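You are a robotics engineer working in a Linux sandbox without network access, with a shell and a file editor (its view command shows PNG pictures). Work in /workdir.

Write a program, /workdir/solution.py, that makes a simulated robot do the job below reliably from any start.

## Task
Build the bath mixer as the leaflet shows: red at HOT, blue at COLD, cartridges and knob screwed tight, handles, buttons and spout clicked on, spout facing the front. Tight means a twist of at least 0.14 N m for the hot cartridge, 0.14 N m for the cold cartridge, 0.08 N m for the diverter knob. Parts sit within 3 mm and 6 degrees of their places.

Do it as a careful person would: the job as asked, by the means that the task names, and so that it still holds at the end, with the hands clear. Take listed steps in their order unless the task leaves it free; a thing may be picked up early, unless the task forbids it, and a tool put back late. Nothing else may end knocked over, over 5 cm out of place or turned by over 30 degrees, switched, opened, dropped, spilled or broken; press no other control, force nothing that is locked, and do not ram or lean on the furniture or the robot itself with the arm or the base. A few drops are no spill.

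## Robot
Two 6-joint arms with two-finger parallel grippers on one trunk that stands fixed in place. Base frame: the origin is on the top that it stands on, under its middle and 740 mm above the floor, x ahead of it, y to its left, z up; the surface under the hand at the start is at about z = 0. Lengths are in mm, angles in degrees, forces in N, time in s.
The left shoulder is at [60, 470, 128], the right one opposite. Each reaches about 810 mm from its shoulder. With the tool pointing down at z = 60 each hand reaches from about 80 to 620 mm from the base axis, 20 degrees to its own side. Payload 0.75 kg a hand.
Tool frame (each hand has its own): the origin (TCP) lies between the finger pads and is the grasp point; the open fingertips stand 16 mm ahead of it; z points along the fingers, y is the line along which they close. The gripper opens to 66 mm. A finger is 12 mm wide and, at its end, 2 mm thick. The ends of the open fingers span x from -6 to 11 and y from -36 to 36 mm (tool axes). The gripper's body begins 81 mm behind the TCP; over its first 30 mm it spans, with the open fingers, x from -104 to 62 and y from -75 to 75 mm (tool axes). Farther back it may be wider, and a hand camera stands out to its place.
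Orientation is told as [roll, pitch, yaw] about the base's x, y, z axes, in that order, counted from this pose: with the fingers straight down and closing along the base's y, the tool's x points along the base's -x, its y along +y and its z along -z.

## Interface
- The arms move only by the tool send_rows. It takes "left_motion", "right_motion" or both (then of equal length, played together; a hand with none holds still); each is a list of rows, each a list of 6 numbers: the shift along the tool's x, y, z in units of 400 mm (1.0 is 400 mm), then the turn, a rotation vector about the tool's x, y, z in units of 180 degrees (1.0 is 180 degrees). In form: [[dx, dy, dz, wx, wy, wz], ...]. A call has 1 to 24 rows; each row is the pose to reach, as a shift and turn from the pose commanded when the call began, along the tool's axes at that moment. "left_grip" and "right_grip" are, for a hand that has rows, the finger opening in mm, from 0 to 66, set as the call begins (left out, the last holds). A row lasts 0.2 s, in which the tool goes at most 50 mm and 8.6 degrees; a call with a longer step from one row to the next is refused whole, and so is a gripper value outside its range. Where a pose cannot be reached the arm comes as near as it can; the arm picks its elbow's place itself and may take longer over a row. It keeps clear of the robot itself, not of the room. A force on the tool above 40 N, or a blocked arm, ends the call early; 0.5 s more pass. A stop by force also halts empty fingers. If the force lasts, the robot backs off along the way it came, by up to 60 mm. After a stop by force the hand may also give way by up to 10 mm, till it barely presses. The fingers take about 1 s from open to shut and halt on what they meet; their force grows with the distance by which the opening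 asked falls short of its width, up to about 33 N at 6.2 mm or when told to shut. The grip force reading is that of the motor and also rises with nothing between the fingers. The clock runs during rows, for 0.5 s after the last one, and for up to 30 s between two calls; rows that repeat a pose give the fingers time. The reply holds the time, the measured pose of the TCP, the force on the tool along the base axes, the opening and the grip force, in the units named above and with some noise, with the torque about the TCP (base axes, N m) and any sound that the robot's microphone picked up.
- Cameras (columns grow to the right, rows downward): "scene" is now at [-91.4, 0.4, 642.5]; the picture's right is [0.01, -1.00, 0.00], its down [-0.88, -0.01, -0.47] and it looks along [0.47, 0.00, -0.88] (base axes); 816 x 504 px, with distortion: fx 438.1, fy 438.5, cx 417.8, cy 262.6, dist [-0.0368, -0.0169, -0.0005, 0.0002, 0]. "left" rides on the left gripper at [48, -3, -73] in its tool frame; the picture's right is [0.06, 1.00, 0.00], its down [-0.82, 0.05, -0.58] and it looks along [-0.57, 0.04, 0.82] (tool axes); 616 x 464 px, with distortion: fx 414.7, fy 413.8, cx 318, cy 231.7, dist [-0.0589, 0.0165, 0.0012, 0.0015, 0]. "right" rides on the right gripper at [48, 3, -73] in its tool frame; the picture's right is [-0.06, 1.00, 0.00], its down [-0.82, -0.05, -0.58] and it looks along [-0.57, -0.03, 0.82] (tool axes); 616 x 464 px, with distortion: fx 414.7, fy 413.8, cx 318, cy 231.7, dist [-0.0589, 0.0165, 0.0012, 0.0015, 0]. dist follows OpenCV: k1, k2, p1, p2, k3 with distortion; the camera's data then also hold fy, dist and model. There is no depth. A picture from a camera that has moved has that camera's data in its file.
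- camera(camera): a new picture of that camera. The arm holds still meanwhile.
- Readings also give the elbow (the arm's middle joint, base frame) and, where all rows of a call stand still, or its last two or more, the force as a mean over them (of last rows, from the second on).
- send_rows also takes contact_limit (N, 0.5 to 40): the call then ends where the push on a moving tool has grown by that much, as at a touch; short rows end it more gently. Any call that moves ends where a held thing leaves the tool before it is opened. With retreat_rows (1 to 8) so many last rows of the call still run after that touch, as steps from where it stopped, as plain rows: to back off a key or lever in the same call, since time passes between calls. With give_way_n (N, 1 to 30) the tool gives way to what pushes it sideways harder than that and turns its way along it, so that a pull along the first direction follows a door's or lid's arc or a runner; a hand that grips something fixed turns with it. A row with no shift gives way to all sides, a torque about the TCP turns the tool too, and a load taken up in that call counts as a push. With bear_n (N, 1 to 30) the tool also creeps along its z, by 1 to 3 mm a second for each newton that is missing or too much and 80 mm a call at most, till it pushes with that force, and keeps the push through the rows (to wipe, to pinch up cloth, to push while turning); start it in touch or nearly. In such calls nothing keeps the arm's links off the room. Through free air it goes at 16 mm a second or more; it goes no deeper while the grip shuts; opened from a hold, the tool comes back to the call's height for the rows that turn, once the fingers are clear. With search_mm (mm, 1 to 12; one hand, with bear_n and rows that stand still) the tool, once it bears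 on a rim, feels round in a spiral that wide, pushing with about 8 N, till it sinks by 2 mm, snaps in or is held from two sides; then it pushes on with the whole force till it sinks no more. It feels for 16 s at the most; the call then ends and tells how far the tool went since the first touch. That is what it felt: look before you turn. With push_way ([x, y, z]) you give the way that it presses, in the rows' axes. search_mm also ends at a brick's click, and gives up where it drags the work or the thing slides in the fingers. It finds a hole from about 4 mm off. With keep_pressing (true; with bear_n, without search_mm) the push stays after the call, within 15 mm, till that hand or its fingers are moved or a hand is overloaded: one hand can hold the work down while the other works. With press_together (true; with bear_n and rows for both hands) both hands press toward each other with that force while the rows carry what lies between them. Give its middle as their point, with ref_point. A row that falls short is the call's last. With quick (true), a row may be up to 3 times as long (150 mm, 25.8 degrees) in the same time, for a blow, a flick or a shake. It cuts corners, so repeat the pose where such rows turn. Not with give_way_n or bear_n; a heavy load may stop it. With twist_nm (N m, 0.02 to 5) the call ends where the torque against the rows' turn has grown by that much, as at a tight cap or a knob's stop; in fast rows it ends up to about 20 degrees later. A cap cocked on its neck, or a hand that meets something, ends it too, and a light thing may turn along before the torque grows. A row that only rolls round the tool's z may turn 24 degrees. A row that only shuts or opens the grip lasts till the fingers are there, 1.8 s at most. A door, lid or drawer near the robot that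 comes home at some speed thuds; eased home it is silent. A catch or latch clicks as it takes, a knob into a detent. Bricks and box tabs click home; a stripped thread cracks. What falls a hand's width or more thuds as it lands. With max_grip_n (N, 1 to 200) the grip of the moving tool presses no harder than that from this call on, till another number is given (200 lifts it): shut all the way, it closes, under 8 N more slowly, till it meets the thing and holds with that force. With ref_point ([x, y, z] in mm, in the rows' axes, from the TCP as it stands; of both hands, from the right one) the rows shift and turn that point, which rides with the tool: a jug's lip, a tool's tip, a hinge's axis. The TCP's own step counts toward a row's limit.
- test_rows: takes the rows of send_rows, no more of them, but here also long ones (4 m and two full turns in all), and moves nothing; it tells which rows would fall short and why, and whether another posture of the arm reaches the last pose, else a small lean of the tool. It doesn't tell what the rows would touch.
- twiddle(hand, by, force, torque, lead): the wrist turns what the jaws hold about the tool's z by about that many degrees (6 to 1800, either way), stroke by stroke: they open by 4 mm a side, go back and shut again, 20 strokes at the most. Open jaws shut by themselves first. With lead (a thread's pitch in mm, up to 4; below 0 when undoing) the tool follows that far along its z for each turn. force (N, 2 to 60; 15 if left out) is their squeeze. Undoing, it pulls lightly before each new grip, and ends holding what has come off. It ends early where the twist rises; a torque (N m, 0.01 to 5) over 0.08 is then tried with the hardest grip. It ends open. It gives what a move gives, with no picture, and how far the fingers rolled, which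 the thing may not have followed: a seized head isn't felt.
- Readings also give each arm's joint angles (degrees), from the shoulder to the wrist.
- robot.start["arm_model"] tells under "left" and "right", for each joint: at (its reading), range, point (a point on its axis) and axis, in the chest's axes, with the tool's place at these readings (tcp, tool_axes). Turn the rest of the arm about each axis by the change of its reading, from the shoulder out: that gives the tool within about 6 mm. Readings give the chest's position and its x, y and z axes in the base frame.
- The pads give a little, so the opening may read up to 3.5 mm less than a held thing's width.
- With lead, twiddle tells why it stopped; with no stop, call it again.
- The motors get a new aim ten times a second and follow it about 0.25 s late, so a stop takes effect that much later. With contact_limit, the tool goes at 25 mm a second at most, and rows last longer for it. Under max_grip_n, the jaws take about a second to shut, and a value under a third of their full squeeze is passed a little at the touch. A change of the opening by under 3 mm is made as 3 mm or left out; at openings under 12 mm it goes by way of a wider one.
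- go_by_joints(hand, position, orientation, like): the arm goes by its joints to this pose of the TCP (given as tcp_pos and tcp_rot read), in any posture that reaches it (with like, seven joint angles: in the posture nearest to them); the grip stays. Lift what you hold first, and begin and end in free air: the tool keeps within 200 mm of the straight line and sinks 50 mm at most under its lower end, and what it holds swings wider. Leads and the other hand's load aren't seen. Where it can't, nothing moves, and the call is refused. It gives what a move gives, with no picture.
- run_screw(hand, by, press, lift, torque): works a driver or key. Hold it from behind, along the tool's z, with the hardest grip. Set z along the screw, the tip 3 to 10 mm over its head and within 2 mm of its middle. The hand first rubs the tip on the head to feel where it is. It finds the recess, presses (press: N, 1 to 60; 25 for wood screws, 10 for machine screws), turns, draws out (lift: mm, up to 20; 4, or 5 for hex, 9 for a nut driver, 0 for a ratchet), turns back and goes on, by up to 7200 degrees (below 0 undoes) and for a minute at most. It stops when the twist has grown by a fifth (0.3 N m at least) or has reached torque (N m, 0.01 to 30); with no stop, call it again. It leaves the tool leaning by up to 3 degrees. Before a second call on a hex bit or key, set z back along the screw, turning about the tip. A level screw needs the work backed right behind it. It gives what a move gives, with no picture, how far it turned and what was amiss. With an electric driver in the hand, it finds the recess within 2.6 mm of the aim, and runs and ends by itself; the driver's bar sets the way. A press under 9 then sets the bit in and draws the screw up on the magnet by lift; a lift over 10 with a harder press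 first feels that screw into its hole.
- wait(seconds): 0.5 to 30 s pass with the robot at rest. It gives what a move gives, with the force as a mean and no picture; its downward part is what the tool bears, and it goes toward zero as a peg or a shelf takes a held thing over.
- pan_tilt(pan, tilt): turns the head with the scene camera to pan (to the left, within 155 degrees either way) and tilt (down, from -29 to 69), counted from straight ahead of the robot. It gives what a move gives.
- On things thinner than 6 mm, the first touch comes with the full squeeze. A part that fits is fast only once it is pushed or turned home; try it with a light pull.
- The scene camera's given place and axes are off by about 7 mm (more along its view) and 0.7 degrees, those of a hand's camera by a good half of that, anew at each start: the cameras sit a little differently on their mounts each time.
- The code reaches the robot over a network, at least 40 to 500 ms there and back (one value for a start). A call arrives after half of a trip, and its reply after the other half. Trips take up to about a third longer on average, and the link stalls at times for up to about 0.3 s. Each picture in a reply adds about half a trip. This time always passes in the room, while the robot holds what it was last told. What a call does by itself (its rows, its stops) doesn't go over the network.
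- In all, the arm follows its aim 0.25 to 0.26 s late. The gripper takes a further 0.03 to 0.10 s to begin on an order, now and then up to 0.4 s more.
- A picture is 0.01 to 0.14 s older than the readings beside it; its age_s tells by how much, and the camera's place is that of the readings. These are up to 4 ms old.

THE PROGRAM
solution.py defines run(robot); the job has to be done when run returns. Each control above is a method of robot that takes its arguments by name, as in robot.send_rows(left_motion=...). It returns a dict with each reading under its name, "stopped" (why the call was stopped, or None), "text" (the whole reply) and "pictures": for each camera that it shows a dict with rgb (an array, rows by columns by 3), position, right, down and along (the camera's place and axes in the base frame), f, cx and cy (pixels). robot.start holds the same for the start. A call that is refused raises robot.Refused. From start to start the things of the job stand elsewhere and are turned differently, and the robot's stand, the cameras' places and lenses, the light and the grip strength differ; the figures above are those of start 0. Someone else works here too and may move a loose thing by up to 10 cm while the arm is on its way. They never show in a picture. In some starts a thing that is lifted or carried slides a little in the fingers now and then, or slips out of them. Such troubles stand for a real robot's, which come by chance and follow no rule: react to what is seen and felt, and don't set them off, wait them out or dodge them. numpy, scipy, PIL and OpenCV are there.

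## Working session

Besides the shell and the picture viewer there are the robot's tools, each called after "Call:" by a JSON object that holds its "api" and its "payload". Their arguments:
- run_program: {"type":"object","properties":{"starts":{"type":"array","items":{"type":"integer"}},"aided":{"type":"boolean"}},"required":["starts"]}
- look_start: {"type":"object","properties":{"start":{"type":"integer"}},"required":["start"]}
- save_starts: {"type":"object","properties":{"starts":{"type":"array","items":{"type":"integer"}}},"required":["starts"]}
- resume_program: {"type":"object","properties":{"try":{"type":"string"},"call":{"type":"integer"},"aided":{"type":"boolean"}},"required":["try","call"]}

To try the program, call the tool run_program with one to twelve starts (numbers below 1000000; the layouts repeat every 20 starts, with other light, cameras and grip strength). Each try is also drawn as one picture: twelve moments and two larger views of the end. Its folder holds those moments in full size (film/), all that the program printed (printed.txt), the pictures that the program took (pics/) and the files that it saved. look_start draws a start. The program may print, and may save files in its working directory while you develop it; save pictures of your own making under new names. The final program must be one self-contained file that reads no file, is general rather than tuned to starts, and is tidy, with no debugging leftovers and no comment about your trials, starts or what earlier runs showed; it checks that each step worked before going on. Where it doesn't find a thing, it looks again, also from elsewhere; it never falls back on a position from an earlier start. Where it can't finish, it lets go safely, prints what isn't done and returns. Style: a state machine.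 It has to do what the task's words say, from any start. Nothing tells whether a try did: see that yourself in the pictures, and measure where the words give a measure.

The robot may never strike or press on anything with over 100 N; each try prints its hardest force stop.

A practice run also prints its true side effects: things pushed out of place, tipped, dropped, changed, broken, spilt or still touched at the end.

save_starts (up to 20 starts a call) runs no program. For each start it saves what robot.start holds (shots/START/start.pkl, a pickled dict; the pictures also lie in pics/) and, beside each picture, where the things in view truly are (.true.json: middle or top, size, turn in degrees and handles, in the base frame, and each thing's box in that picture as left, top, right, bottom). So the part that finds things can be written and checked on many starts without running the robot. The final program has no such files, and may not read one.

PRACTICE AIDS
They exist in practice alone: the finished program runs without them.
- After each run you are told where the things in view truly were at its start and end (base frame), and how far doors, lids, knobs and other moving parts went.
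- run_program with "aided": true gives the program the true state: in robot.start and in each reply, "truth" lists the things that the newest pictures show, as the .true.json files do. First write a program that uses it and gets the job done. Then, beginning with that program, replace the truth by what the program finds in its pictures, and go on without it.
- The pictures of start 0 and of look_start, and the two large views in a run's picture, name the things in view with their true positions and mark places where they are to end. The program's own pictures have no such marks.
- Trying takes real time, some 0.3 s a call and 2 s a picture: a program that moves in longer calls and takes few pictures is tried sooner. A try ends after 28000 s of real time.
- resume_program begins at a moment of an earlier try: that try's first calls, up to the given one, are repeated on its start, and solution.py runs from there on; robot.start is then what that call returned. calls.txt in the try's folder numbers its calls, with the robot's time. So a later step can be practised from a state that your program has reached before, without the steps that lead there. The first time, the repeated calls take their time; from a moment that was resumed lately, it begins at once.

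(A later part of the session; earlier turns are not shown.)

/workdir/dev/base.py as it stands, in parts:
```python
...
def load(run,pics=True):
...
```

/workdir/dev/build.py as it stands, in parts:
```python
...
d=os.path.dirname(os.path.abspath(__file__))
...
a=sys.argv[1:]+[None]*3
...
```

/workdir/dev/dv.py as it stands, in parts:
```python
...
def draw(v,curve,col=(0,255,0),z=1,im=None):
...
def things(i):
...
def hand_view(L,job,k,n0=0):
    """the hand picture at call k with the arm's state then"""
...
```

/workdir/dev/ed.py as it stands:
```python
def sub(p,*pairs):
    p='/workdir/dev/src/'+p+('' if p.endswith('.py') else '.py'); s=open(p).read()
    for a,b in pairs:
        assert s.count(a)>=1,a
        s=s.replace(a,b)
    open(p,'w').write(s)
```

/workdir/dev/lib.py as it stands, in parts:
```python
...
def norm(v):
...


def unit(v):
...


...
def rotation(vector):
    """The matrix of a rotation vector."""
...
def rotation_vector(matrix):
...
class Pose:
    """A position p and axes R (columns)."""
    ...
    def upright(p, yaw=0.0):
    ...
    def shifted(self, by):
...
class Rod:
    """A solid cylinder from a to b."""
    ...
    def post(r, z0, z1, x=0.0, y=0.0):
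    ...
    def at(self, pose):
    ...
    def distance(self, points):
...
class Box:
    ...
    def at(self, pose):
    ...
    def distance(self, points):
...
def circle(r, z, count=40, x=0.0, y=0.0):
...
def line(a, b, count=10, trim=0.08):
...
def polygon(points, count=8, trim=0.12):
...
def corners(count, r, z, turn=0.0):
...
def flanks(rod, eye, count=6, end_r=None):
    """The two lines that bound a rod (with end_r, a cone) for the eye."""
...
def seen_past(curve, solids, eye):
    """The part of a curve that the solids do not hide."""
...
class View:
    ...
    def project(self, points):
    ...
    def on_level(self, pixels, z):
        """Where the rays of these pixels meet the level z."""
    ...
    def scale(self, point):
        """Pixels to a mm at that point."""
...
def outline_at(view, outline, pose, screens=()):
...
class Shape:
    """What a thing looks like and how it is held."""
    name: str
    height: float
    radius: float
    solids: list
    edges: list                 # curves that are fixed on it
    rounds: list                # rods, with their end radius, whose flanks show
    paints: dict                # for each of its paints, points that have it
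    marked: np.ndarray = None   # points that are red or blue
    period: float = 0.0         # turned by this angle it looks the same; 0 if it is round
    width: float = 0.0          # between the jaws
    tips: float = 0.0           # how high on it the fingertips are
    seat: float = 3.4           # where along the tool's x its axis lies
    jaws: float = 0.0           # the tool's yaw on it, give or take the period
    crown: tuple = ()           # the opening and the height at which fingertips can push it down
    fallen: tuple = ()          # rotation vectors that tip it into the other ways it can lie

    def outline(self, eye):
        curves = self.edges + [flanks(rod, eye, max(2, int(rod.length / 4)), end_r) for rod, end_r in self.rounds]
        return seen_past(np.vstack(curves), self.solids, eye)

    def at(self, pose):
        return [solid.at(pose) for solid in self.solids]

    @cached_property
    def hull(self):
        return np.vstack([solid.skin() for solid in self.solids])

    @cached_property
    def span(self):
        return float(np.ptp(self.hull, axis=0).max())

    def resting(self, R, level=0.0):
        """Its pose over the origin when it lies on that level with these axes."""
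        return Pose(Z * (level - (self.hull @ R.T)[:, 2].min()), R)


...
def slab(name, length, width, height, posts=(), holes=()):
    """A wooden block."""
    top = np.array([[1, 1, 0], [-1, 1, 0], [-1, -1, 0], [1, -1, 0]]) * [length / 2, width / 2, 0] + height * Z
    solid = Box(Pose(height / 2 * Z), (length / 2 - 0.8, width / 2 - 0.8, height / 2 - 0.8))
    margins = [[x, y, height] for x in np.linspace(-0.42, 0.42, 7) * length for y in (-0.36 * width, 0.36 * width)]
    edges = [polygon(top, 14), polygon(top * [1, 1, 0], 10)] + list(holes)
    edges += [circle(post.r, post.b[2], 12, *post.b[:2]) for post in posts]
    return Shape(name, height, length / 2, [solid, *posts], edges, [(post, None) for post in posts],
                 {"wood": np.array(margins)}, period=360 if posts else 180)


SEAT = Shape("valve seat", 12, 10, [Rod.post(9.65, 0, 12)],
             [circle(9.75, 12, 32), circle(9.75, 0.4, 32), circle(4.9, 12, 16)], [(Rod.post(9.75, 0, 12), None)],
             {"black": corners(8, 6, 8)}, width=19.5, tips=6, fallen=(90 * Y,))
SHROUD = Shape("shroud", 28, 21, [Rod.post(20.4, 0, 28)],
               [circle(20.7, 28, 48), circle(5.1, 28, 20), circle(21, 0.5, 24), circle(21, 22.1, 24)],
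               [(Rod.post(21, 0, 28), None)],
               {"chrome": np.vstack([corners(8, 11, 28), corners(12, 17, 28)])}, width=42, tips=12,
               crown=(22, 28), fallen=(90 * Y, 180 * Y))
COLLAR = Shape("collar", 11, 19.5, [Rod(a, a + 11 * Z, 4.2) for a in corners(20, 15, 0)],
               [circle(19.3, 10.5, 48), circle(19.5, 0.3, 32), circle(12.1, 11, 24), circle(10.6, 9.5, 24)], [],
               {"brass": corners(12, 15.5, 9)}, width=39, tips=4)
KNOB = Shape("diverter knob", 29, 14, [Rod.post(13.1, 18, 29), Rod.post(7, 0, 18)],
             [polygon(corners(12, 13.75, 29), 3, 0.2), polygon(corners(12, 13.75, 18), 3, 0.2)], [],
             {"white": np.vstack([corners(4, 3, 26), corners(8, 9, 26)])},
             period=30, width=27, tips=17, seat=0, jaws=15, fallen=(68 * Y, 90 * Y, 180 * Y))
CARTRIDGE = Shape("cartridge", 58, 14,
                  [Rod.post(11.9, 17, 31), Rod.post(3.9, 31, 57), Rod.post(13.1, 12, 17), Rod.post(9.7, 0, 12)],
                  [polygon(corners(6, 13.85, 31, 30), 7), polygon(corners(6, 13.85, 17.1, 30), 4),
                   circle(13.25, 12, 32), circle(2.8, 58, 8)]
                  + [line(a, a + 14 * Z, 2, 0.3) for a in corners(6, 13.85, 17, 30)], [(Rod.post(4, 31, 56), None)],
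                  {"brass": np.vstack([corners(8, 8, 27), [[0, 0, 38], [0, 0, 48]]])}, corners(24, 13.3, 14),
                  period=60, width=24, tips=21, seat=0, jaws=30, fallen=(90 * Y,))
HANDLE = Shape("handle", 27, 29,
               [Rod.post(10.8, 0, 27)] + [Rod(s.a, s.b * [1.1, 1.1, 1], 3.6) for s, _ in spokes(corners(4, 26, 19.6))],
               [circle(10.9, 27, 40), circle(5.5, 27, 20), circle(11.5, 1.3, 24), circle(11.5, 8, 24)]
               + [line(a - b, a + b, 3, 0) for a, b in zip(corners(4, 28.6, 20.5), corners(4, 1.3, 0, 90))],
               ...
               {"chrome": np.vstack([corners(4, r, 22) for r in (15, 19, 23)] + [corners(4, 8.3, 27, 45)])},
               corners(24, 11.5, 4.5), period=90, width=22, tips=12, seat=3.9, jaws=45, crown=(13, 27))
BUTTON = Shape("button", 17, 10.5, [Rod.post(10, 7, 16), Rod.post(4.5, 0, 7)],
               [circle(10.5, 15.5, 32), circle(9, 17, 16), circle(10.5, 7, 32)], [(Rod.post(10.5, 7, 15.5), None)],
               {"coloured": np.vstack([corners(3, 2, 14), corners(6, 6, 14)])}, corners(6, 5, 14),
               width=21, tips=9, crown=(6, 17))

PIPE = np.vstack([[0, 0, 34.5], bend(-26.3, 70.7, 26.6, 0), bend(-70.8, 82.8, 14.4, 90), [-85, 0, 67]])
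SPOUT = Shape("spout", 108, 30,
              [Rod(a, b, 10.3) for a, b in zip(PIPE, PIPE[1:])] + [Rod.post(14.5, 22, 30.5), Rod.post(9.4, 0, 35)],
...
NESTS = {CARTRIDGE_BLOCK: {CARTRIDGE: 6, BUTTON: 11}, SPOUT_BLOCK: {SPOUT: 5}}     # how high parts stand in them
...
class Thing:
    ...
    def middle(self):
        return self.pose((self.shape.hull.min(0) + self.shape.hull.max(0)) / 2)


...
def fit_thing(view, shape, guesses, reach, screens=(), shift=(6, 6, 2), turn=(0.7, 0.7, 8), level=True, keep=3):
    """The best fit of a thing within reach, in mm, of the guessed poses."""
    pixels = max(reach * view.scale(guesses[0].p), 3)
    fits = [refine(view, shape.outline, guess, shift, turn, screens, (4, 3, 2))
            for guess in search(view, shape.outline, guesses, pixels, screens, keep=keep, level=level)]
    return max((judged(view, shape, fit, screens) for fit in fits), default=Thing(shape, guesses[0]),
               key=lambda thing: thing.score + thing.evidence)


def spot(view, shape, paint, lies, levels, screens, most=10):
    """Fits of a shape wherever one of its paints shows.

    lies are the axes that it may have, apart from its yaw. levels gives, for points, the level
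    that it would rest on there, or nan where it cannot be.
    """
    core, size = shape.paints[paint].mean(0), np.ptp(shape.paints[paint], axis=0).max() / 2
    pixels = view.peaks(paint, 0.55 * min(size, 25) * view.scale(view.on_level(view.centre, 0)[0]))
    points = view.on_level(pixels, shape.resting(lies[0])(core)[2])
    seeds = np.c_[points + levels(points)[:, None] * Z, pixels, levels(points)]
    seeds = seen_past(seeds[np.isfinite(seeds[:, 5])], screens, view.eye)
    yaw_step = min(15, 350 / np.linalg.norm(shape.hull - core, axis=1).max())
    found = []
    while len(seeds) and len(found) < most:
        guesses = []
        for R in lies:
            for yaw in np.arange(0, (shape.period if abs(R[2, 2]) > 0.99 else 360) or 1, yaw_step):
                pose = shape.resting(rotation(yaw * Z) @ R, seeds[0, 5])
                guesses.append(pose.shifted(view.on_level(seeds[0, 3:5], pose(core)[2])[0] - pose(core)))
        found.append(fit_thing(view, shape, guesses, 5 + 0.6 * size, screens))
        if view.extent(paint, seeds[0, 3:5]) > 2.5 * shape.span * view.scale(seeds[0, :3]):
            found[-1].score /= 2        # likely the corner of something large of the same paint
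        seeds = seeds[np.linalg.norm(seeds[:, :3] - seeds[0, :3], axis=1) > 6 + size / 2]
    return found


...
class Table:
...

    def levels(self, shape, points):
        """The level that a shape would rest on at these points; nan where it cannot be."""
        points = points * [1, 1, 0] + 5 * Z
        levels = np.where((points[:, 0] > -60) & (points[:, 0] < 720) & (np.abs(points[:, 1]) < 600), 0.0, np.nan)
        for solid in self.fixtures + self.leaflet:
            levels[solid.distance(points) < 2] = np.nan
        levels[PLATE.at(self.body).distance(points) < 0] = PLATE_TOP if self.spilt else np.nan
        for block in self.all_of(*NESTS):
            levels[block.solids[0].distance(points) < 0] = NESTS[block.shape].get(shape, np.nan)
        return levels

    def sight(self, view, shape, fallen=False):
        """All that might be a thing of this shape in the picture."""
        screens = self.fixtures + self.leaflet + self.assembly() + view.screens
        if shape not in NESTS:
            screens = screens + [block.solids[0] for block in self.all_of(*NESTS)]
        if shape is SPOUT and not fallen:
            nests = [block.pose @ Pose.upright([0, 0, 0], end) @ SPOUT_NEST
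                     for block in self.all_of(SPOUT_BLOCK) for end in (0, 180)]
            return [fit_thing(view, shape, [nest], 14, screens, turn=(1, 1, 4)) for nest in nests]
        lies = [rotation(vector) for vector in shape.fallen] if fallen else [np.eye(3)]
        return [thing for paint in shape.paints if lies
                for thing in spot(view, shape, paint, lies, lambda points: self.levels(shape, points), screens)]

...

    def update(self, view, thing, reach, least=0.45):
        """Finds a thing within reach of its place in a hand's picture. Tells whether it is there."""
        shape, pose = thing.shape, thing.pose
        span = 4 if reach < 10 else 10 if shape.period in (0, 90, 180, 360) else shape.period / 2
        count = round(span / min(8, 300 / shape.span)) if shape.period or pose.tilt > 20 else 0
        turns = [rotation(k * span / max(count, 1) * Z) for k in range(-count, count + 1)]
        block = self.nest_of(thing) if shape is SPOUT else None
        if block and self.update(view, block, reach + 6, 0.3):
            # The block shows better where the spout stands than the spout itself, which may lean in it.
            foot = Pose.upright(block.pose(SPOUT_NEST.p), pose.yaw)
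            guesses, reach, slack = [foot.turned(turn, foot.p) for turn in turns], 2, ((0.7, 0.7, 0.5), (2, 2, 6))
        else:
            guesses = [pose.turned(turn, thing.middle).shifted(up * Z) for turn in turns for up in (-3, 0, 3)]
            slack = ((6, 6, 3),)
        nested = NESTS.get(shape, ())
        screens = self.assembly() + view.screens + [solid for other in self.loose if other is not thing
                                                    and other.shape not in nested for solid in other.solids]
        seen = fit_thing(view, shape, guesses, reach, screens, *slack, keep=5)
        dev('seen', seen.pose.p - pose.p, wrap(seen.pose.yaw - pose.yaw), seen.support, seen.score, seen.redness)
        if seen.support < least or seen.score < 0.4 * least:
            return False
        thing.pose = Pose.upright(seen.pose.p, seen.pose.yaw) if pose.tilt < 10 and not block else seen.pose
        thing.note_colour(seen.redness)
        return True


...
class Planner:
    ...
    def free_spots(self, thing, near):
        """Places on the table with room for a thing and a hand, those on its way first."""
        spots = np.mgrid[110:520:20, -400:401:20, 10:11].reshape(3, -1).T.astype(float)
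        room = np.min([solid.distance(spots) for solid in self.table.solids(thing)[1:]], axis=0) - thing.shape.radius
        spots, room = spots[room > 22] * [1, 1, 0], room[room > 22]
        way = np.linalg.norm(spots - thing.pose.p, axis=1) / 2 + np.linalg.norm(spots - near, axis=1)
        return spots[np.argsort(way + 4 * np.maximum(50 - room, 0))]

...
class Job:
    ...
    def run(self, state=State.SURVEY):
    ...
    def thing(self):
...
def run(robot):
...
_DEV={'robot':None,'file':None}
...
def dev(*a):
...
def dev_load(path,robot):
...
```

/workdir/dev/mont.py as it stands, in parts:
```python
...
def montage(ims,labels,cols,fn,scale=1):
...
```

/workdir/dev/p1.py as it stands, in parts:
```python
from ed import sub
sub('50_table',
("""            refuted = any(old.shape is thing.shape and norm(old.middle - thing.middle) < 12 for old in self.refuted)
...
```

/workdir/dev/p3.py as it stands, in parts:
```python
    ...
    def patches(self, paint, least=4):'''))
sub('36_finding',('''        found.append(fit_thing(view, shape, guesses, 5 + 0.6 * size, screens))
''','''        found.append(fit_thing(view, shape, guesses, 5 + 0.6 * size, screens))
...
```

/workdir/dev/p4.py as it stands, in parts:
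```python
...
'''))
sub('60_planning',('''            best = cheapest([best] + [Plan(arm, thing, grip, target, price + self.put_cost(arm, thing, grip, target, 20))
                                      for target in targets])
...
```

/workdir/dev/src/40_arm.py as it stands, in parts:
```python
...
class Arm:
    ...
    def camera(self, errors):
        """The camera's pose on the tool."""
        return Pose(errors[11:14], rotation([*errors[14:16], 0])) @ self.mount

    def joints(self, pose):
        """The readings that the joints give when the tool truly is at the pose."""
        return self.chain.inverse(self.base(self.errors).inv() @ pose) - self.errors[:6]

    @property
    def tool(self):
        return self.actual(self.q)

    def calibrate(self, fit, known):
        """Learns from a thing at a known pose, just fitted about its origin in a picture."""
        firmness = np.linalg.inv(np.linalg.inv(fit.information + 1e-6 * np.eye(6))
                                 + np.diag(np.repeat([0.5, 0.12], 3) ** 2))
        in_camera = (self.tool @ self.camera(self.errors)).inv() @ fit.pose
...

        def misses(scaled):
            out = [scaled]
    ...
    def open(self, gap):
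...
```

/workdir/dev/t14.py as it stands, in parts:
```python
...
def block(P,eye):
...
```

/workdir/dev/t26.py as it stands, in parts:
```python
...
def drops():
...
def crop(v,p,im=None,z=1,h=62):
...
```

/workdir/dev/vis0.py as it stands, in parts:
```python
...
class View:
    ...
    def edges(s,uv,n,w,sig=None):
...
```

```bash
cd /workdir/dev; grep -n "radius" src/35* src/36* src/50* src/70* | grep -v "turn, radius\|out) \* (radius\|radius = min" | head; cat > p2.py <<'E'
from ed import sub
sub('35_parts',
("""    height: float
    radius: float
""","""    height: float
"""),
("    fallen: tuple = ()          # rotation vectors that tip it into the other ways it can lie","    fallen: tuple = ()          # rotation vectors that tip it into the other ways in which it can lie"),
("""        return Pose(Z * (level - (self.hull @ R.T)[:, 2].min()), R)
""","""        return Pose(Z * (level - (self.hull @ R.T)[:, 2].min()) - R @ self.middle * [1, 1, 0], R)
"""),
('''    def resting(self, R, level=0.0):
        """Its pose over the origin when it lies on that level with these axes."""''',
'''    @cached_property
    def middle(self):
        return (self.hull.min(0) + self.hull.max(0)) / 2

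    def resting(self, R, level=0.0):
        """Its pose, with its middle over the origin, when it lies on that level with these axes."""'''),
("        return self.pose((self.shape.hull.min(0) + self.shape.hull.max(0)) / 2)","        return self.pose(self.shape.middle)"),
("return Shape(name, height, length / 2, [solid","return Shape(name, height, [solid"),
('''SEAT = Shape("valve seat", 12, 10, [Rod.post(9.65, 0, 12)],
             [circle(9.75, 12, 32), circle(9.75, 0.4, 32), circle(4.9, 12, 16)], [(Rod.post(9.75, 0, 12), None)],
''','''SEAT = Shape("valve seat", 12, [Rod.post(9.65, 0, 12)],
             [circle(9.75, 12, 32), circle(9.75, 0.4, 32), circle(4.9, 12, 16), circle(4.9, 0, 16)],
             [(Rod.post(9.75, 0, 12), None)],
'''),
('''SHROUD = Shape("shroud", 28, 21, [Rod.post(20.4, 0, 28)],
               [circle(20.7, 28, 48), circle(5.1, 28, 20), circle(21, 0.5, 24), circle(21, 22.1, 24)],
''','''SHROUD = Shape("shroud", 28, [Rod.post(20.4, 0, 28)],
               [circle(20.7, 28, 48), circle(5.1, 28, 20), circle(21, 0.5, 24), circle(21, 22.1, 24), circle(15, 0, 32)],
'''),
('''COLLAR = Shape("collar", 11, 19.5, [Rod(a, a + 11 * Z, 4.2) for a in corners(20, 15, 0)],
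               [circle(19.3, 10.5, 48), circle(19.5, 0.3, 32), circle(12.1, 11, 24), circle(10.6, 9.5, 24)], [],
               {"brass": corners(12, 15.5, 9)}, width=39, tips=4)''',
'''COLLAR = Shape("collar", 11, [Rod(a, a + 11 * Z, 4.2) for a in corners(20, 15, 0)],
               [circle(19.3, 10.5, 48), circle(19.5, 0.3, 32), circle(12.1, 11, 24), circle(10.6, 9.5, 24),
                circle(10.5, 0, 24)], [],
               {"brass": corners(12, 15.5, 9)}, width=39, tips=4, fallen=(90 * Y, 180 * Y))'''),
('''KNOB = Shape("diverter knob", 29, 14, [Rod.post(13.1, 18, 29), Rod.post(7, 0, 18)],
             [polygon(corners(12, 13.75, 29), 3, 0.2), polygon(corners(12, 13.75, 18), 3, 0.2)], [],
''','''KNOB = Shape("diverter knob", 29, [Rod.post(13.1, 18, 29), Rod.post(7.6, 0, 18)],
             [polygon(corners(12, 13.75, 29), 3, 0.2), polygon(corners(12, 13.75, 18), 3, 0.2), circle(7.8, 0, 24),
              circle(3.5, 0, 12)], [(Rod.post(7.8, 0, 15), None)],
'''),
("fallen=(68 * Y, 90 * Y, 180 * Y))","fallen=(68 * Y, 90 * Y, 180 * Y))"),
('CARTRIDGE = Shape("cartridge", 58, 14,','CARTRIDGE = Shape("cartridge", 58,'),
("""                   circle(13.25, 12, 32), circle(2.8, 58, 8)]
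                  + [line(a, a + 14 * Z, 2, 0.3) for a in corners(6, 13.85, 17, 30)], [(Rod.post(4, 31, 56), None)],
""","""                   circle(13.25, 12, 32), circle(2.8, 58, 8), circle(9.8, 0.5, 16)]
                  + [line(a, a + 14 * Z, 2, 0.3) for a in corners(6, 13.85, 17, 30)],
                  [(Rod.post(4, 31, 56), None), (Rod.post(9.8, 0, 12), None)],
"""),
("period=60, width=24, tips=21, seat=0, jaws=30, fallen=(90 * Y,))","period=60, width=24, tips=21, seat=0, jaws=30, fallen=(95 * X, 95 * Y))"),
('HANDLE = Shape("handle", 27, 29,','HANDLE = Shape("handle", 27,'),
("circle(11.5, 1.3, 24), circle(11.5, 8, 24)]","circle(11.5, 1.3, 24), circle(11.5, 8, 24), circle(4.6, 0, 20)]"),
("jaws=45, crown=(13, 27))","jaws=45, crown=(13, 27),\n               fallen=(44 * Y, 58 * unit(X + Y), 90 * unit(X + Y), 180 * Y))"),
('''BUTTON = Shape("button", 17, 10.5, [Rod.post(10, 7, 16), Rod.post(4.5, 0, 7)],
               [circle(10.5, 15.5, 32), circle(9, 17, 16), circle(10.5, 7, 32)], [(Rod.post(10.5, 7, 15.5), None)],
''','''BUTTON = Shape("button", 17, [Rod.post(10, 7, 16), Rod.post(3.9, 0, 7)],
               [circle(10.5, 15.5, 32), circle(9, 17, 16), circle(10.5, 7, 32), circle(4, 0, 20)],
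               [(Rod.post(10.5, 7, 15.5), None), (Rod.post(4, 0, 7), None)],
'''),
("width=21, tips=9, crown=(6, 17))","width=21, tips=9, crown=(6, 17), fallen=(47 * Y, 90 * Y, 180 * Y))"),
('SPOUT = Shape("spout", 108, 30,','SPOUT = Shape("spout", 108,'),
)
sub('36_finding',
('''def spot(view, shape, paint, lies, levels, screens, most=10):''',
'''def guesses_at(view, shape, lie, level, point, pixel):
    """The poses at every yaw in which a shape rests on a level in that lie, with a point of it at a pixel."""
    step = min(15, 350 / np.linalg.norm(shape.hull - point, axis=1).max())
    poses = [shape.resting(rotation(yaw * Z) @ lie, level)
             for yaw in np.arange(0, (shape.period if abs(lie[2, 2]) > 0.99 else 360) or 1, step)]
    return [pose.shifted(view.on_level(pixel, pose(point)[2])[0] - pose(point)) for pose in poses]


def spot(view, shape, paint, lies, levels, screens, most=10):'''),
("""    yaw_step = min(15, 350 / np.linalg.norm(shape.hull - core, axis=1).max())
""",""),
("""        guesses = []
        for R in lies:
            for yaw in np.arange(0, (shape.period if abs(R[2, 2]) > 0.99 else 360) or 1, yaw_step):
                pose = shape.resting(rotation(yaw * Z) @ R, seeds[0, 5])
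                guesses.append(pose.shifted(view.on_level(seeds[0, 3:5], pose(core)[2])[0] - pose(core)))
""","""        guesses = [guess for lie in lies for guess in guesses_at(view, shape, lie, seeds[0, 5], core, seeds[0, 3:5])]
"""))
sub('60_planning',("- thing.shape.radius","- thing.shape.span / 2"))
E
PYTHONPATH=. python3 p2.py; python3 build.py; grep -n "\.height\b" src/* | grep -v "view.height\|self.height\|arm.height"
cat > t31.py <<'E'
from t26 import *
ims=[];ks=[]
for r,sh,t,p,n,v in sorted(drops(),key=lambda d:(d[1].name,d[2]['tilt'])):
    if len(sys.argv)>1 and not any(a in sh.name for a in sys.argv[1].split(',')): continue
    px=v.project(p+10*Z); res=[]
    lev=max(t['centre'][2]-t['size'][2]/2,0) if 0 else 0
    for vec in (0*Y,)+sh.fallen:
        g=guesses_at(v,sh,rotation(vec),lev,sh.middle,px)
        res.append(fit_thing(v,sh,g,22,(),(6,6,3),(3,3,8) if 10<norm(vec)<170 else (.7,.7,8),keep=5))
    b=max(res,key=lambda s:s.score+s.evidence)
    print('%-8s %s:%d T%3.0f z%2.0f |'%(sh.name[:8],r,n,t['tilt'],t['centre'][2]),' '.join('%s%.0f:%.2f/%.2f'%('*' if s is b else '',s.pose.tilt,s.support,s.score) for s in res))
    if t['tilt']>5: ims.append(crop(v,p,draw(v,outline_at(v,sh.outline,b.pose),z=1.6),1.6,h=75)); ks.append('%s:%d %d>%d'%(r,n,t['tilt'],b.pose.tilt))
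montage(ims,ks,6,'/workdir/pics/a.png',1)
E
time python3 t31.py
```

```text
src/35_parts.py:12:    radius: float
src/35_parts.py:15:    rounds: list                # rods, with their end radius, whose flanks show
src/70_job.py:341:                self.travel(arm, Pose(arm.chain.shoulder * [1, 1, 0] + bearing @ [radius, 0, 210], bearing @ DOWN))
button   10:93 T  0 z 9 | *0:0.87/0.87 47:0.60/0.60 92:0.29/0.29 180:0.68/0.68
button   8:67 T  0 z20 | 0:0.54/0.54 *48:0.59/0.59 92:0.29/0.29 180:0.45/0.45
button   10:155 T180 z 9 | 0:0.74/0.74 48:0.57/0.57 87:0.22/0.22 *180:0.81/0.81
button   6:120 T180 z 9 | 0:0.75/0.75 46:0.50/0.50 92:0.28/0.28 *180:0.88/0.88
button   6:168 T180 z 9 | 0:0.70/0.70 48:0.55/0.55 92:0.24/0.24 *180:0.86/0.86
cartridg 6:298 T 96 z12 | 1:0.15/0.10 96:0.44/0.39 *96:0.69/0.61
cartridg 0:241 T 97 z12 | 0:0.19/0.16 96:0.52/0.52 *96:0.62/0.62
cartridg 0:296 T 97 z12 | 0:0.24/0.12 *94:0.49/0.36 96:0.39/0.30
cartridg 10:188 T 97 z12 | 0:0.14/0.10 96:0.64/0.64 *97:0.71/0.71
cartridg 6:327 T 97 z12 | 0:0.16/0.01 96:0.53/0.42 *96:0.63/0.51
collar   0:58 T  0 z 6 | *0:0.86/0.86 89:0.17/0.00 180:0.84/0.84
collar   10:57 T180 z 6 | 0:0.75/0.75 92:0.17/0.02 *180:0.92/0.92
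collar   4:80 T180 z 6 | 0:0.76/0.76 89:0.19/0.07 *180:0.92/0.92
collar   6:57 T180 z 6 | 0:0.73/0.73 90:0.22/0.11 *180:0.89/0.89
collar   8:100 T180 z 6 | 0:0.74/0.74 88:0.20/0.06 *180:0.90/0.90
diverter 4:51 T 66 z13 | *0:0.58/0.58 64:0.51/0.51 90:0.26/0.14 180:0.24/0.24
diverter 0:88 T 90 z14 | 0:0.25/0.17 69:0.34/0.28 *90:0.42/0.38 180:0.23/0.15
diverter 2:52 T 90 z14 | 0:0.27/0.22 *68:0.25/0.25 93:0.30/0.02 180:0.23/0.19
diverter 6:84 T180 z15 | 0:0.57/0.25 66:0.32/0.15 88:0.31/0.11 *179:0.70/0.39
handle   0:323 T  0 z14 | *0:0.55/0.55 43:0.37/0.19 55:0.25/0.17 89:0.19/0.12 180:0.39/0.35
handle   0:267 T 44 z17 | 0:0.22/0.08 *45:0.60/0.25 60:0.31/0.23 88:0.31/0.07 180:0.20/0.12
handle   6:270 T 58 z17 | 1:0.26/0.08 43:0.24/0.08 *58:0.54/0.25 92:0.26/0.19 180:0.22/0.08
handle   6:352 T180 z14 | 1:0.41/0.25 45:0.21/0.19 57:0.23/0.12 89:0.33/0.14 *180:0.55/0.50
shroud   0:156 T  0 z14 | *1:0.77/0.77 87:0.31/0.30 179:0.51/0.48
shroud   0:187 T  0 z14 | *1:0.80/0.80 90:0.24/0.18 180:0.52/0.40
shroud   10:122 T 90 z21 | 0:0.19/0.12 *89:0.22/0.19 180:0.21/0.15
shroud   10:221 T180 z14 | 0:0.59/0.56 90:0.26/0.14 *180:0.84/0.73
valve se 0:215 T  0 z 6 | *0:0.96/0.47 92:0.32/0.20
valve se 6:202 T  0 z 6 | *0:0.93/0.53 92:0.31/0.15
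valve se 6:241 T 90 z 9 | 0:0.26/0.11 *92:0.65/0.20
valve se 0:123 T180 z 6 | *0:0.96/0.32 91:0.23/0.10
real	0m10.435s
user	0m8.124s
sys	0m2.064s
```

View /workdir/pics/a.png

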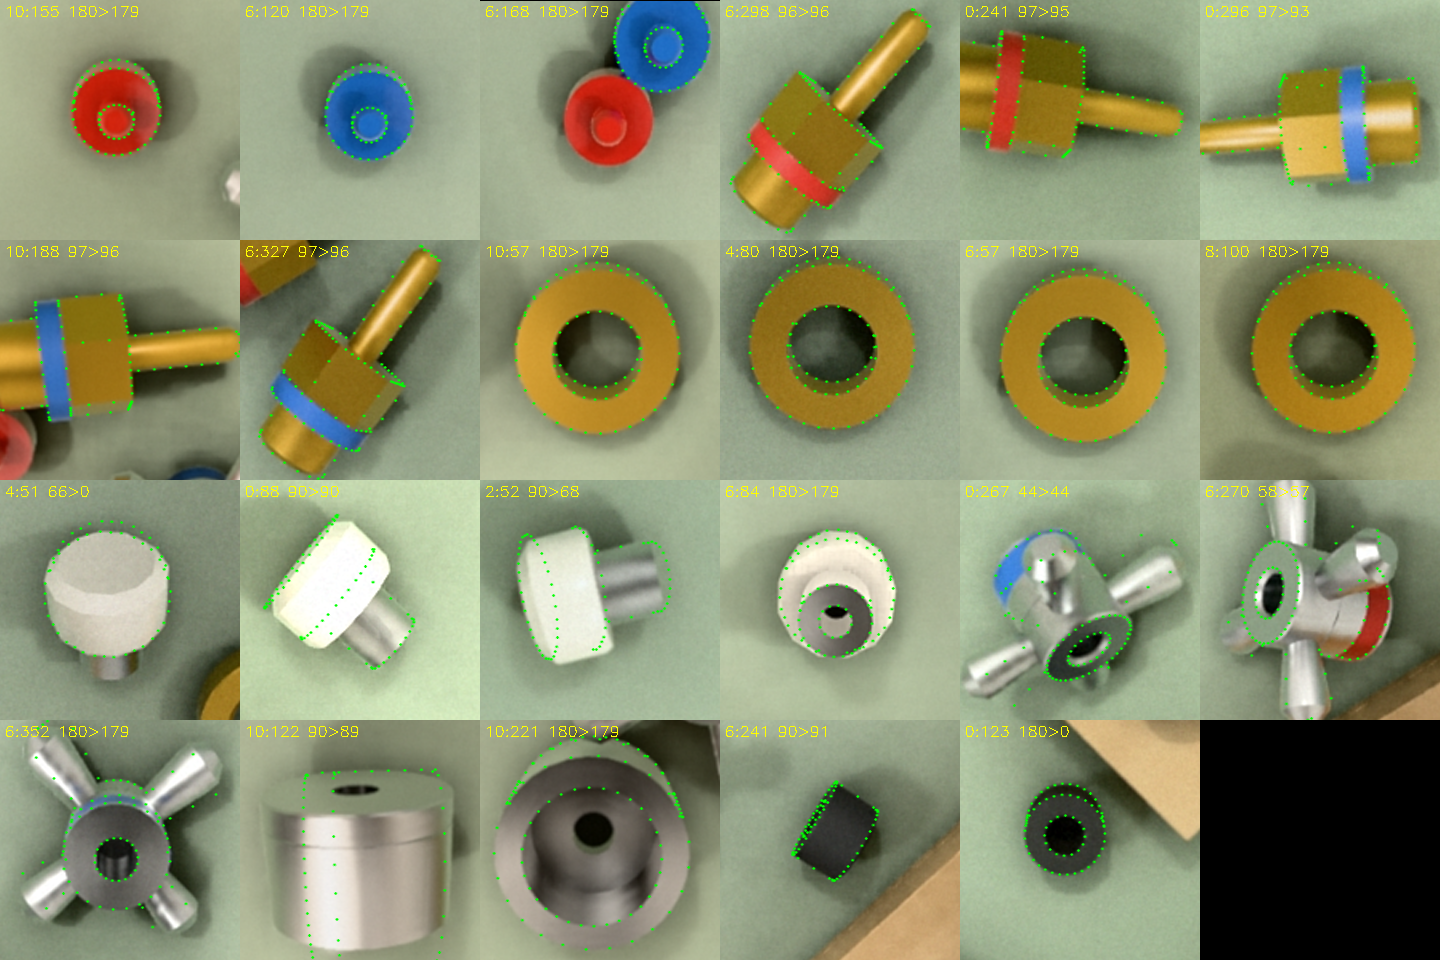

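```bash
cd /workdir/dev; cat > t32.py <<'E'
from t26 import *
def knob(r=14,lo=14.5,hi=26.5,rt=11.5,rs=7.8):
    return Shape("diverter knob", 29, [Rod.post(13.1, lo, hi), Rod.post(rt-.6,hi,29), Rod.post(rs-.2, 0, lo)],
             [polygon(corners(12, r, hi), 3, 0.2), polygon(corners(12, r, lo), 3, 0.2), polygon(corners(12, rt, 29), 2, 0.3), circle(rs, 0, 24), circle(3.5, 0, 12)], 
             [(Rod.post(rs, 0, lo), None),(Rod.post(r*.985, lo, hi), None)], KNOB.paints,period=30,fallen=(66*Y,90*Y,180*Y))
if __name__=='__main__':
  ims=[];ks=[]
  sh=knob()
  for r,s0,t,p,n,v in sorted(drops(),key=lambda d:(d[1].name,d[2]['tilt'])):
    if s0 is not KNOB: continue
    px=v.project(p+10*Z); res=[]
    for vec in (0*Y,)+sh.fallen:
        g=guesses_at(v,sh,rotation(vec),0,sh.middle,px)
        res.append(fit_thing(v,sh,g,22,(),(6,6,3),(3,3,8) if 10<norm(vec)<170 else (.7,.7,8),keep=5))
    b=max(res,key=lambda s:s.score+s.evidence)
    print('%-8s %s:%d T%3.0f z%2.0f |'%(sh.name[:8],r,n,t['tilt'],t['centre'][2]),t['size'],' '.join('%s%.0f:%.2f/%.2f'%('*' if s is b else '',s.pose.tilt,s.support,s.score) for s in res),b.middle)
    v.rgb=((v.rgb/255.)**1.3*255).astype(np.uint8)
    ims.append(crop(v,p,draw(v,outline_at(v,sh.outline,b.pose),z=3),3,h=60)); ks.append('%s:%d %d>%d'%(r,n,t['tilt'],b.pose.tilt))
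  montage(ims,ks,4,'/workdir/pics/a.png',1)
  print([ (t['name'],t['size']) for t in things(0) if 'knob' in t['name']])
E
python3 t32.py
```

```text
diverter 4:51 T 66 z13 | [28.0, 28.0, 29.0] 0:0.50/0.50 *65:0.62/0.61 91:0.19/0.19 180:0.25/0.25 [ 239.08 -346.23   13.65]
diverter 0:88 T 90 z14 | [28.0, 28.0, 29.0] 0:0.27/0.19 70:0.31/0.23 *90:0.38/0.34 180:0.22/0.15 [ 187.25 -270.96   13.93]
diverter 2:52 T 90 z14 | [28.0, 28.0, 29.0] 0:0.25/0.21 66:0.26/0.26 *91:0.31/0.31 179:0.21/0.18 [ 143.4  -173.83   13.57]
diverter 6:84 T180 z15 | [28.0, 28.0, 29.0] 0:0.44/0.20 63:0.34/0.24 88:0.29/0.10 *180:0.86/0.38 [ 235.08 -354.43   15.57]
[('diverter knob', [28.0, 28.0, 29.0])]
```

View /workdir/pics/a.png

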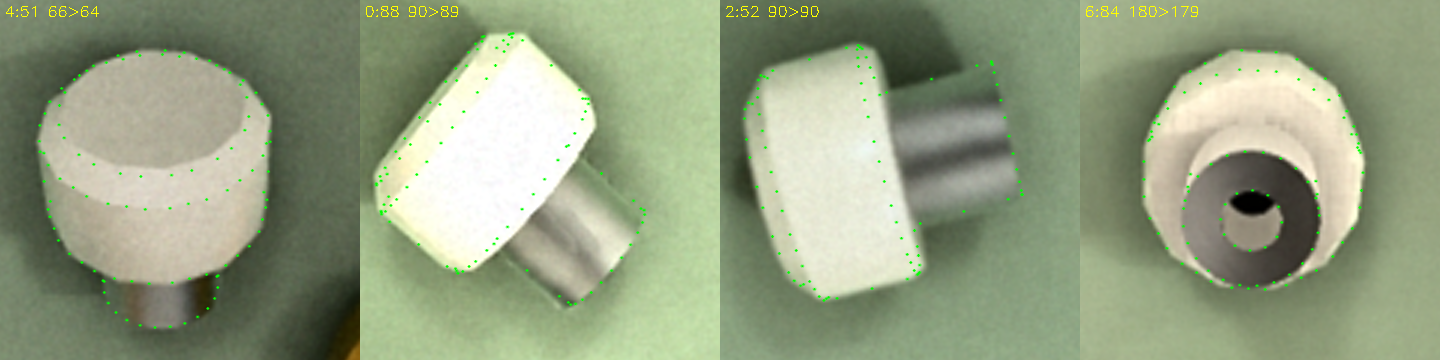

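```bash
cd /workdir/dev; cat > p3.py <<'E'
from ed import sub
sub('35_parts',
("""        curves = self.edges + [flanks(rod, eye, max(2, int(rod.length / 4)), end_r) for rod, end_r in self.rounds]
        return seen_past(np.vstack(curves), self.solids, eye)
""","""        edges = np.vstack(self.edges)
        curves = [flanks(rod, eye, max(2, int(rod.length / 4)), end_r) for rod, end_r in self.rounds]
        across = np.abs(edges[:, 3:] @ unit(eye - self.middle)) < 0.92
        return seen_past(np.vstack([edges[across], *curves]), self.solids, eye)
"""),
('''KNOB = Shape("diverter knob", 29, [Rod.post(13.1, 18, 29), Rod.post(7.6, 0, 18)],
             [polygon(corners(12, 13.75, 29), 3, 0.2), polygon(corners(12, 13.75, 18), 3, 0.2), circle(7.8, 0, 24),
              circle(3.5, 0, 12)], [(Rod.post(7.8, 0, 15), None)],
''','''KNOB = Shape("diverter knob", 29, [Rod.post(13.2, 14.5, 26.5), Rod.post(10.9, 26.5, 29), Rod.post(7.6, 0, 14.5)],
             [polygon(corners(12, 14, 26.5), 3, 0.2), polygon(corners(12, 14, 14.5), 3, 0.2),
              polygon(corners(12, 11.5, 29), 2, 0.3), circle(7.8, 0, 24), circle(3.5, 0, 12)],
             [(Rod.post(7.8, 0, 14.5), None), (Rod.post(13.8, 14.5, 26.5), None)],
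'''),
("fallen=(68 * Y, 90 * Y, 180 * Y))","fallen=(66 * Y, rotation_vector(rotation(90 * Y) @ rotation(15 * Z)), 180 * Y))"),
("max(2, int(rod.length / 4))","max(2, int(rod.length / 4))"),
("""    @property
    def solids(self):
        return self.shape.at(self.pose)
""","""    @property
    def merit(self):
        return self.score + self.evidence

    @property
    def solids(self):
        return self.shape.at(self.pose)
"""))
sub('36_finding',
("""    pixels = max(reach * view.scale(guesses[0].p), 3)
""","""    pixels = max(reach * view.scale(guesses[0].p), 3)
    level = level and unit(view.eye - guesses[0].p)[2] > 0.45
"""),
("key=lambda thing: thing.score + thing.evidence)","key=lambda thing: thing.merit)"),
("""        guesses = [guess for lie in lies for guess in guesses_at(view, shape, lie, seeds[0, 5], core, seeds[0, 3:5])]
        found.append(fit_thing(view, shape, guesses, 5 + 0.6 * size, screens))
""","""        guesses = [guess for lie in lies for guess in guesses_at(view, shape, lie, seeds[0, 5], core, seeds[0, 3:5])]
        found.append(fit_thing(view, shape, guesses, 5 + 0.6 * size, screens))
"""))
sub('50_table',
("""        if seen.support < least or seen.score < 0.4 * least:
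            return False
        thing.pose = Pose.upright(seen.pose.p, seen.pose.yaw) if pose.tilt < 10 and not block else seen.pose
""","""        if reach > 10 and not block:
            seen = self.likeliest_lie(view, seen, thing.middle, reach, screens)
        if seen.support < least or seen.score < 0.4 * least:
            return False
        thing.pose = Pose.upright(seen.pose.p, seen.pose.yaw) if seen.pose.tilt < 10 and not block else seen.pose
"""),
("""    def update(self, view""","""    def likeliest_lie(self, view, seen, middle, reach, screens):
        \"\"\"The thing as it was seen or, if that fits clearly better, lying another way.\"\"\"
        shape, fits = seen.shape, []
        for tip in (0 * Y, *shape.fallen) if shape.fallen else ():
            level = self.levels(shape, middle[None], norm(tip) > 0)[0]
            if np.isfinite(level):
                guesses = guesses_at(view, shape, rotation(tip), level, shape.middle, view.project(middle))
                fits.append(fit_thing(view, shape, guesses, reach, screens, (6, 6, 3), (2, 2, 8), keep=5))
        #D dev('lies', seen.pose.tilt, seen.merit, *['%.0f:%.2f' % (fit.pose.tilt, fit.merit) for fit in fits])
        return max([seen, *fits], key=lambda fit: fit.merit + 0.1 * (fit is seen))

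    def update(self, view"""),
("    def levels(self, shape, points):","    def levels(self, shape, points, fallen):"),
("""            levels[block.solids[0].distance(points) < 0] = NESTS[block.shape].get(shape, np.nan)
""","""            top = block.shape.height if self.spilt else np.nan
            levels[block.solids[0].distance(points) < 0] = top if fallen else NESTS[block.shape].get(shape, top)
"""),
("""        return [thing for paint in shape.paints if lies
                for thing in spot(view, shape, paint, lies, lambda points: self.levels(shape, points), screens)]""",
"""        return [thing for paint in shape.paints if lies
                for thing in spot(view, shape, paint, lies, lambda at: self.levels(shape, at, fallen), screens)]"""))
E
PYTHONPATH=. python3 p3.py; python3 build.py
cat > t33.py <<'E'
"""regression: APPROACH / GRASP looks of logged runs with the present update()"""
from hv import *
import io, multiprocessing as mp
def one(run):
    L=load(run); n0=int(open(run+'/dev.txt').readline().split()[0]); out=[]
    old={int(l.split()[0]):l.split(']')[1].split() for l in open(run+'/dev.txt') if ' seen [' in l}
    fs=sorted(glob.glob(run+'/ck/*.ck'),key=lambda f:(int(os.path.basename(f).split('_')[0]),os.path.getmtime(f)))
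    for f,g in zip(fs,fs[1:]):
        st=os.path.basename(f).split('_',1)[1][:-3]
        if st not in sys.argv[2].split(','): continue
        job,_=dev_load(f,None); k=int(os.path.basename(f).split('_')[0])+1; th=job.thing
        if len(sys.argv)>3 and not any(a in th.shape.name for a in sys.argv[3].split(',')): continue
        while k-n0<len(L) and L[k-n0][0]!='camera': k+=1
        if k not in old or k>int(os.path.basename(g).split('_')[0]): continue
        a,v=hand_view(L,job,k,n0); lib._DEV['file']=s=io.StringIO(); t0=th.pose.tilt; t=time.time()
        ok=job.table.update(v,th,22 if st=='APPROACH' else 6); lines=s.getvalue().splitlines()
        nxt=dev_load(g,None)[0]
        seen=[l for l in lines if ' seen ' in l][-1].split(']')[1].split(); lies=[l.split('lies ')[1] for l in lines if ' lies ' in l]
        out.append(dict(run=run[-11:],k=k,st=st,name=th.shape.name,ok=ok,t0=t0,t1=th.pose.tilt,old=float(old[k][1]),new=float(seen[1]),lies=lies[-1] if lies else '',d=th.pose.p-nxt.thing.pose.p,dt=time.time()-t))
    return out
if __name__=='__main__':
    runs=sorted(r for p in sys.argv[1].split(',') for r in glob.glob('/workdir/runs/'+p+'*'))
    res=[o for r in mp.Pool(2).map(one,runs,1) for o in r]; pickle.dump(res,open('reg.pkl','wb'))
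    for key in sorted({(o['st'],o['name']) for o in res}):
        g=[o for o in res if (o['st'],o['name'])==key and o['old']>.45]
        if not g: continue
        marg=[float(o['lies'].split()[1])-max([float(x.split(':')[1]) for x in o['lies'].split()[2:] if abs(float(x.split(':')[0])-o['t0'])>15] or [0]) for o in g if o['lies']]
        print(*key,len(g),'old',np.percentile([o['old'] for o in g],[0,50]),'new',np.percentile([o['new'] for o in g],[0,50]),'d',np.median([o['d'] for o in g],0),'margin',np.percentile(marg or [0],[0,10,50]),'dt %.1f'%np.mean([o['dt'] for o in g]))
    for o in res:
        if o['ok']!=(o['old']>.45) or abs(o['t0']-o['t1'])>15: print(o['run'],o['k'],o['st'],o['name'],o['ok'],o['old'],o['new'],o['lies'])
E
export OMP_NUM_THREADS=1; time python3 t33.py 035_ APPROACH,GRASP; python3 t31.py knob,shroud,seat,cart,handle
```

```text
APPROACH button 36 old [0.73 0.88] new [0.73 0.88] d [0. 0. 0.] margin [-0.26  0.4   1.41] dt 0.5
APPROACH cartridge 32 old [0.68 0.75] new [0.73 0.8 ] d [ 0.01 -0.   -0.07] margin [1.15 1.21 1.67] dt 0.6
APPROACH collar 14 old [0.85 0.91] new [0.86 0.9 ] d [0.02 0.03 0.05] margin [0.01 0.08 0.11] dt 0.6
APPROACH diverter knob 14 old [0.92 0.96] new [0.69 0.78] d [ 0.54  0.9  -0.69] margin [0.57 0.61 0.75] dt 0.9
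APPROACH handle 32 old [0.56 0.66] new [0.56 0.66] d [0. 0. 0.] margin [0.32 0.44 0.54] dt 1.4
APPROACH shroud 29 old [0.74 0.8 ] new [0.74 0.8 ] d [0. 0. 0.] margin [0.45 0.54 0.68] dt 0.6
APPROACH spout 12 old [0.62 0.75] new [0.62 0.76] d [0. 0. 0.] margin [0.83 0.9  1.08] dt 0.8
APPROACH valve seat 36 old [0.86 0.91] new [0.86 0.91] d [0. 0. 0.] margin [-0.12  0.58  0.88] dt 0.5
GRASP button 34 old [0.74 0.87] new [0.74 0.87] d [0. 0. 0.] margin [0. 0. 0.] dt 0.2
GRASP cartridge 32 old [0.71 0.77] new [0.71 0.79] d [ 0.01 -0.   -0.03] margin [0. 0. 0.] dt 0.2
GRASP collar 14 old [0.85 0.93] new [0.85 0.92] d [ 0.03  0.03 -0.03] margin [0. 0. 0.] dt 0.2
GRASP diverter knob 14 old [0.84 0.95] new [0.62 0.72] d [0.48 1.02 0.23] margin [0. 0. 0.] dt 0.2
GRASP handle 32 old [0.64 0.7 ] new [0.64 0.7 ] d [0. 0. 0.] margin [0. 0. 0.] dt 0.2
GRASP shroud 28 old [0.73 0.81] new [0.73 0.81] d [0. 0. 0.] margin [0. 0. 0.] dt 0.2
GRASP spout 11 old [0.48 0.64] new [0.48 0.65] d [0. 0. 0.] margin [0.88 0.89 0.93] dt 0.4
GRASP valve seat 32 old [0.71 0.9 ] new [0.71 0.9 ] d [0. 0. 0.] margin [0. 0. 0.] dt 0.2
035_start62 26 APPROACH valve seat False 0.89 0.89 0.16 0.89 0:0.91 90:0.63
035_start62 31 APPROACH valve seat False 0.94 0.94 0.36 0.94 1:0.94 90:0.43
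035_start64 83 APPROACH valve seat False 0.97 0.97 0.07 0.97 0:0.77 90:0.93
035_start64 86 APPROACH valve seat True 0.9 0.9 0.07 0.90 1:0.69 91:1.02
035_start65 639 APPROACH button True 0.73 0.73 0.08 1.61 0:1.61 49:1.24 89:0.67 178:1.87
035_start66 587 APPROACH button False 0.92 0.92 0.09 1.07 0:1.03
035_start66 590 APPROACH button False 0.88 0.88 0.18 1.03 0:1.02
cartridg 6:298 T 96 z12 | 0:0.20/0.14 96:0.65/0.58 *96:0.78/0.69
cartridg 0:241 T 97 z12 | 0:0.19/0.16 96:0.59/0.59 *97:0.78/0.78
cartridg 0:296 T 97 z12 | 0:0.24/0.10 *95:0.51/0.39 96:0.47/0.36
cartridg 10:188 T 97 z12 | 0:0.19/0.15 96:0.69/0.69 *97:0.84/0.84
cartridg 6:327 T 97 z12 | 0:0.14/0.12 96:0.75/0.60 *96:0.80/0.67
diverter 4:51 T 66 z13 | 0:0.48/0.47 *65:0.61/0.60 90:0.30/0.18 180:0.26/0.25
diverter 0:88 T 90 z14 | 0:0.30/0.20 64:0.29/0.23 *89:0.54/0.49 180:0.20/0.15
diverter 2:52 T 90 z14 | 0:0.27/0.20 64:0.19/0.13 *91:0.43/0.43 179:0.24/0.20
diverter 6:84 T180 z15 | 0:0.41/0.18 63:0.34/0.24 88:0.37/0.14 *180:0.86/0.38
handle   0:323 T  0 z14 | *0:0.55/0.55 43:0.37/0.19 55:0.25/0.17 89:0.19/0.12 180:0.39/0.35
handle   0:267 T 44 z17 | 0:0.22/0.08 *45:0.60/0.25 58:0.32/0.15 89:0.30/0.12 180:0.20/0.12
handle   6:270 T 58 z17 | 1:0.26/0.08 43:0.24/0.08 *58:0.54/0.25 91:0.31/0.24 180:0.22/0.08
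handle   6:352 T180 z14 | 1:0.41/0.25 45:0.21/0.19 59:0.23/0.14 91:0.24/0.11 *180:0.55/0.50
shroud   0:156 T  0 z14 | *1:0.77/0.77 88:0.34/0.33 179:0.51/0.48
shroud   0:187 T  0 z14 | *1:0.80/0.80 90:0.28/0.28 180:0.52/0.40
shroud   10:122 T 90 z21 | 0:0.19/0.12 *89:0.31/0.27 180:0.21/0.15
shroud   10:221 T180 z14 | 0:0.59/0.56 89:0.38/0.14 *180:0.84/0.73
valve se 0:215 T  0 z 6 | *0:0.96/0.47 92:0.43/0.18
valve se 6:202 T  0 z 6 | *0:0.93/0.53 92:0.33/0.19
valve se 6:241 T 90 z 9 | 0:0.26/0.11 *91:0.75/0.23
valve se 0:123 T180 z 6 | *0:0.96/0.32 96:0.69/0.15
real	1m54.789s
user	3m26.418s
sys	0m1.881s
```

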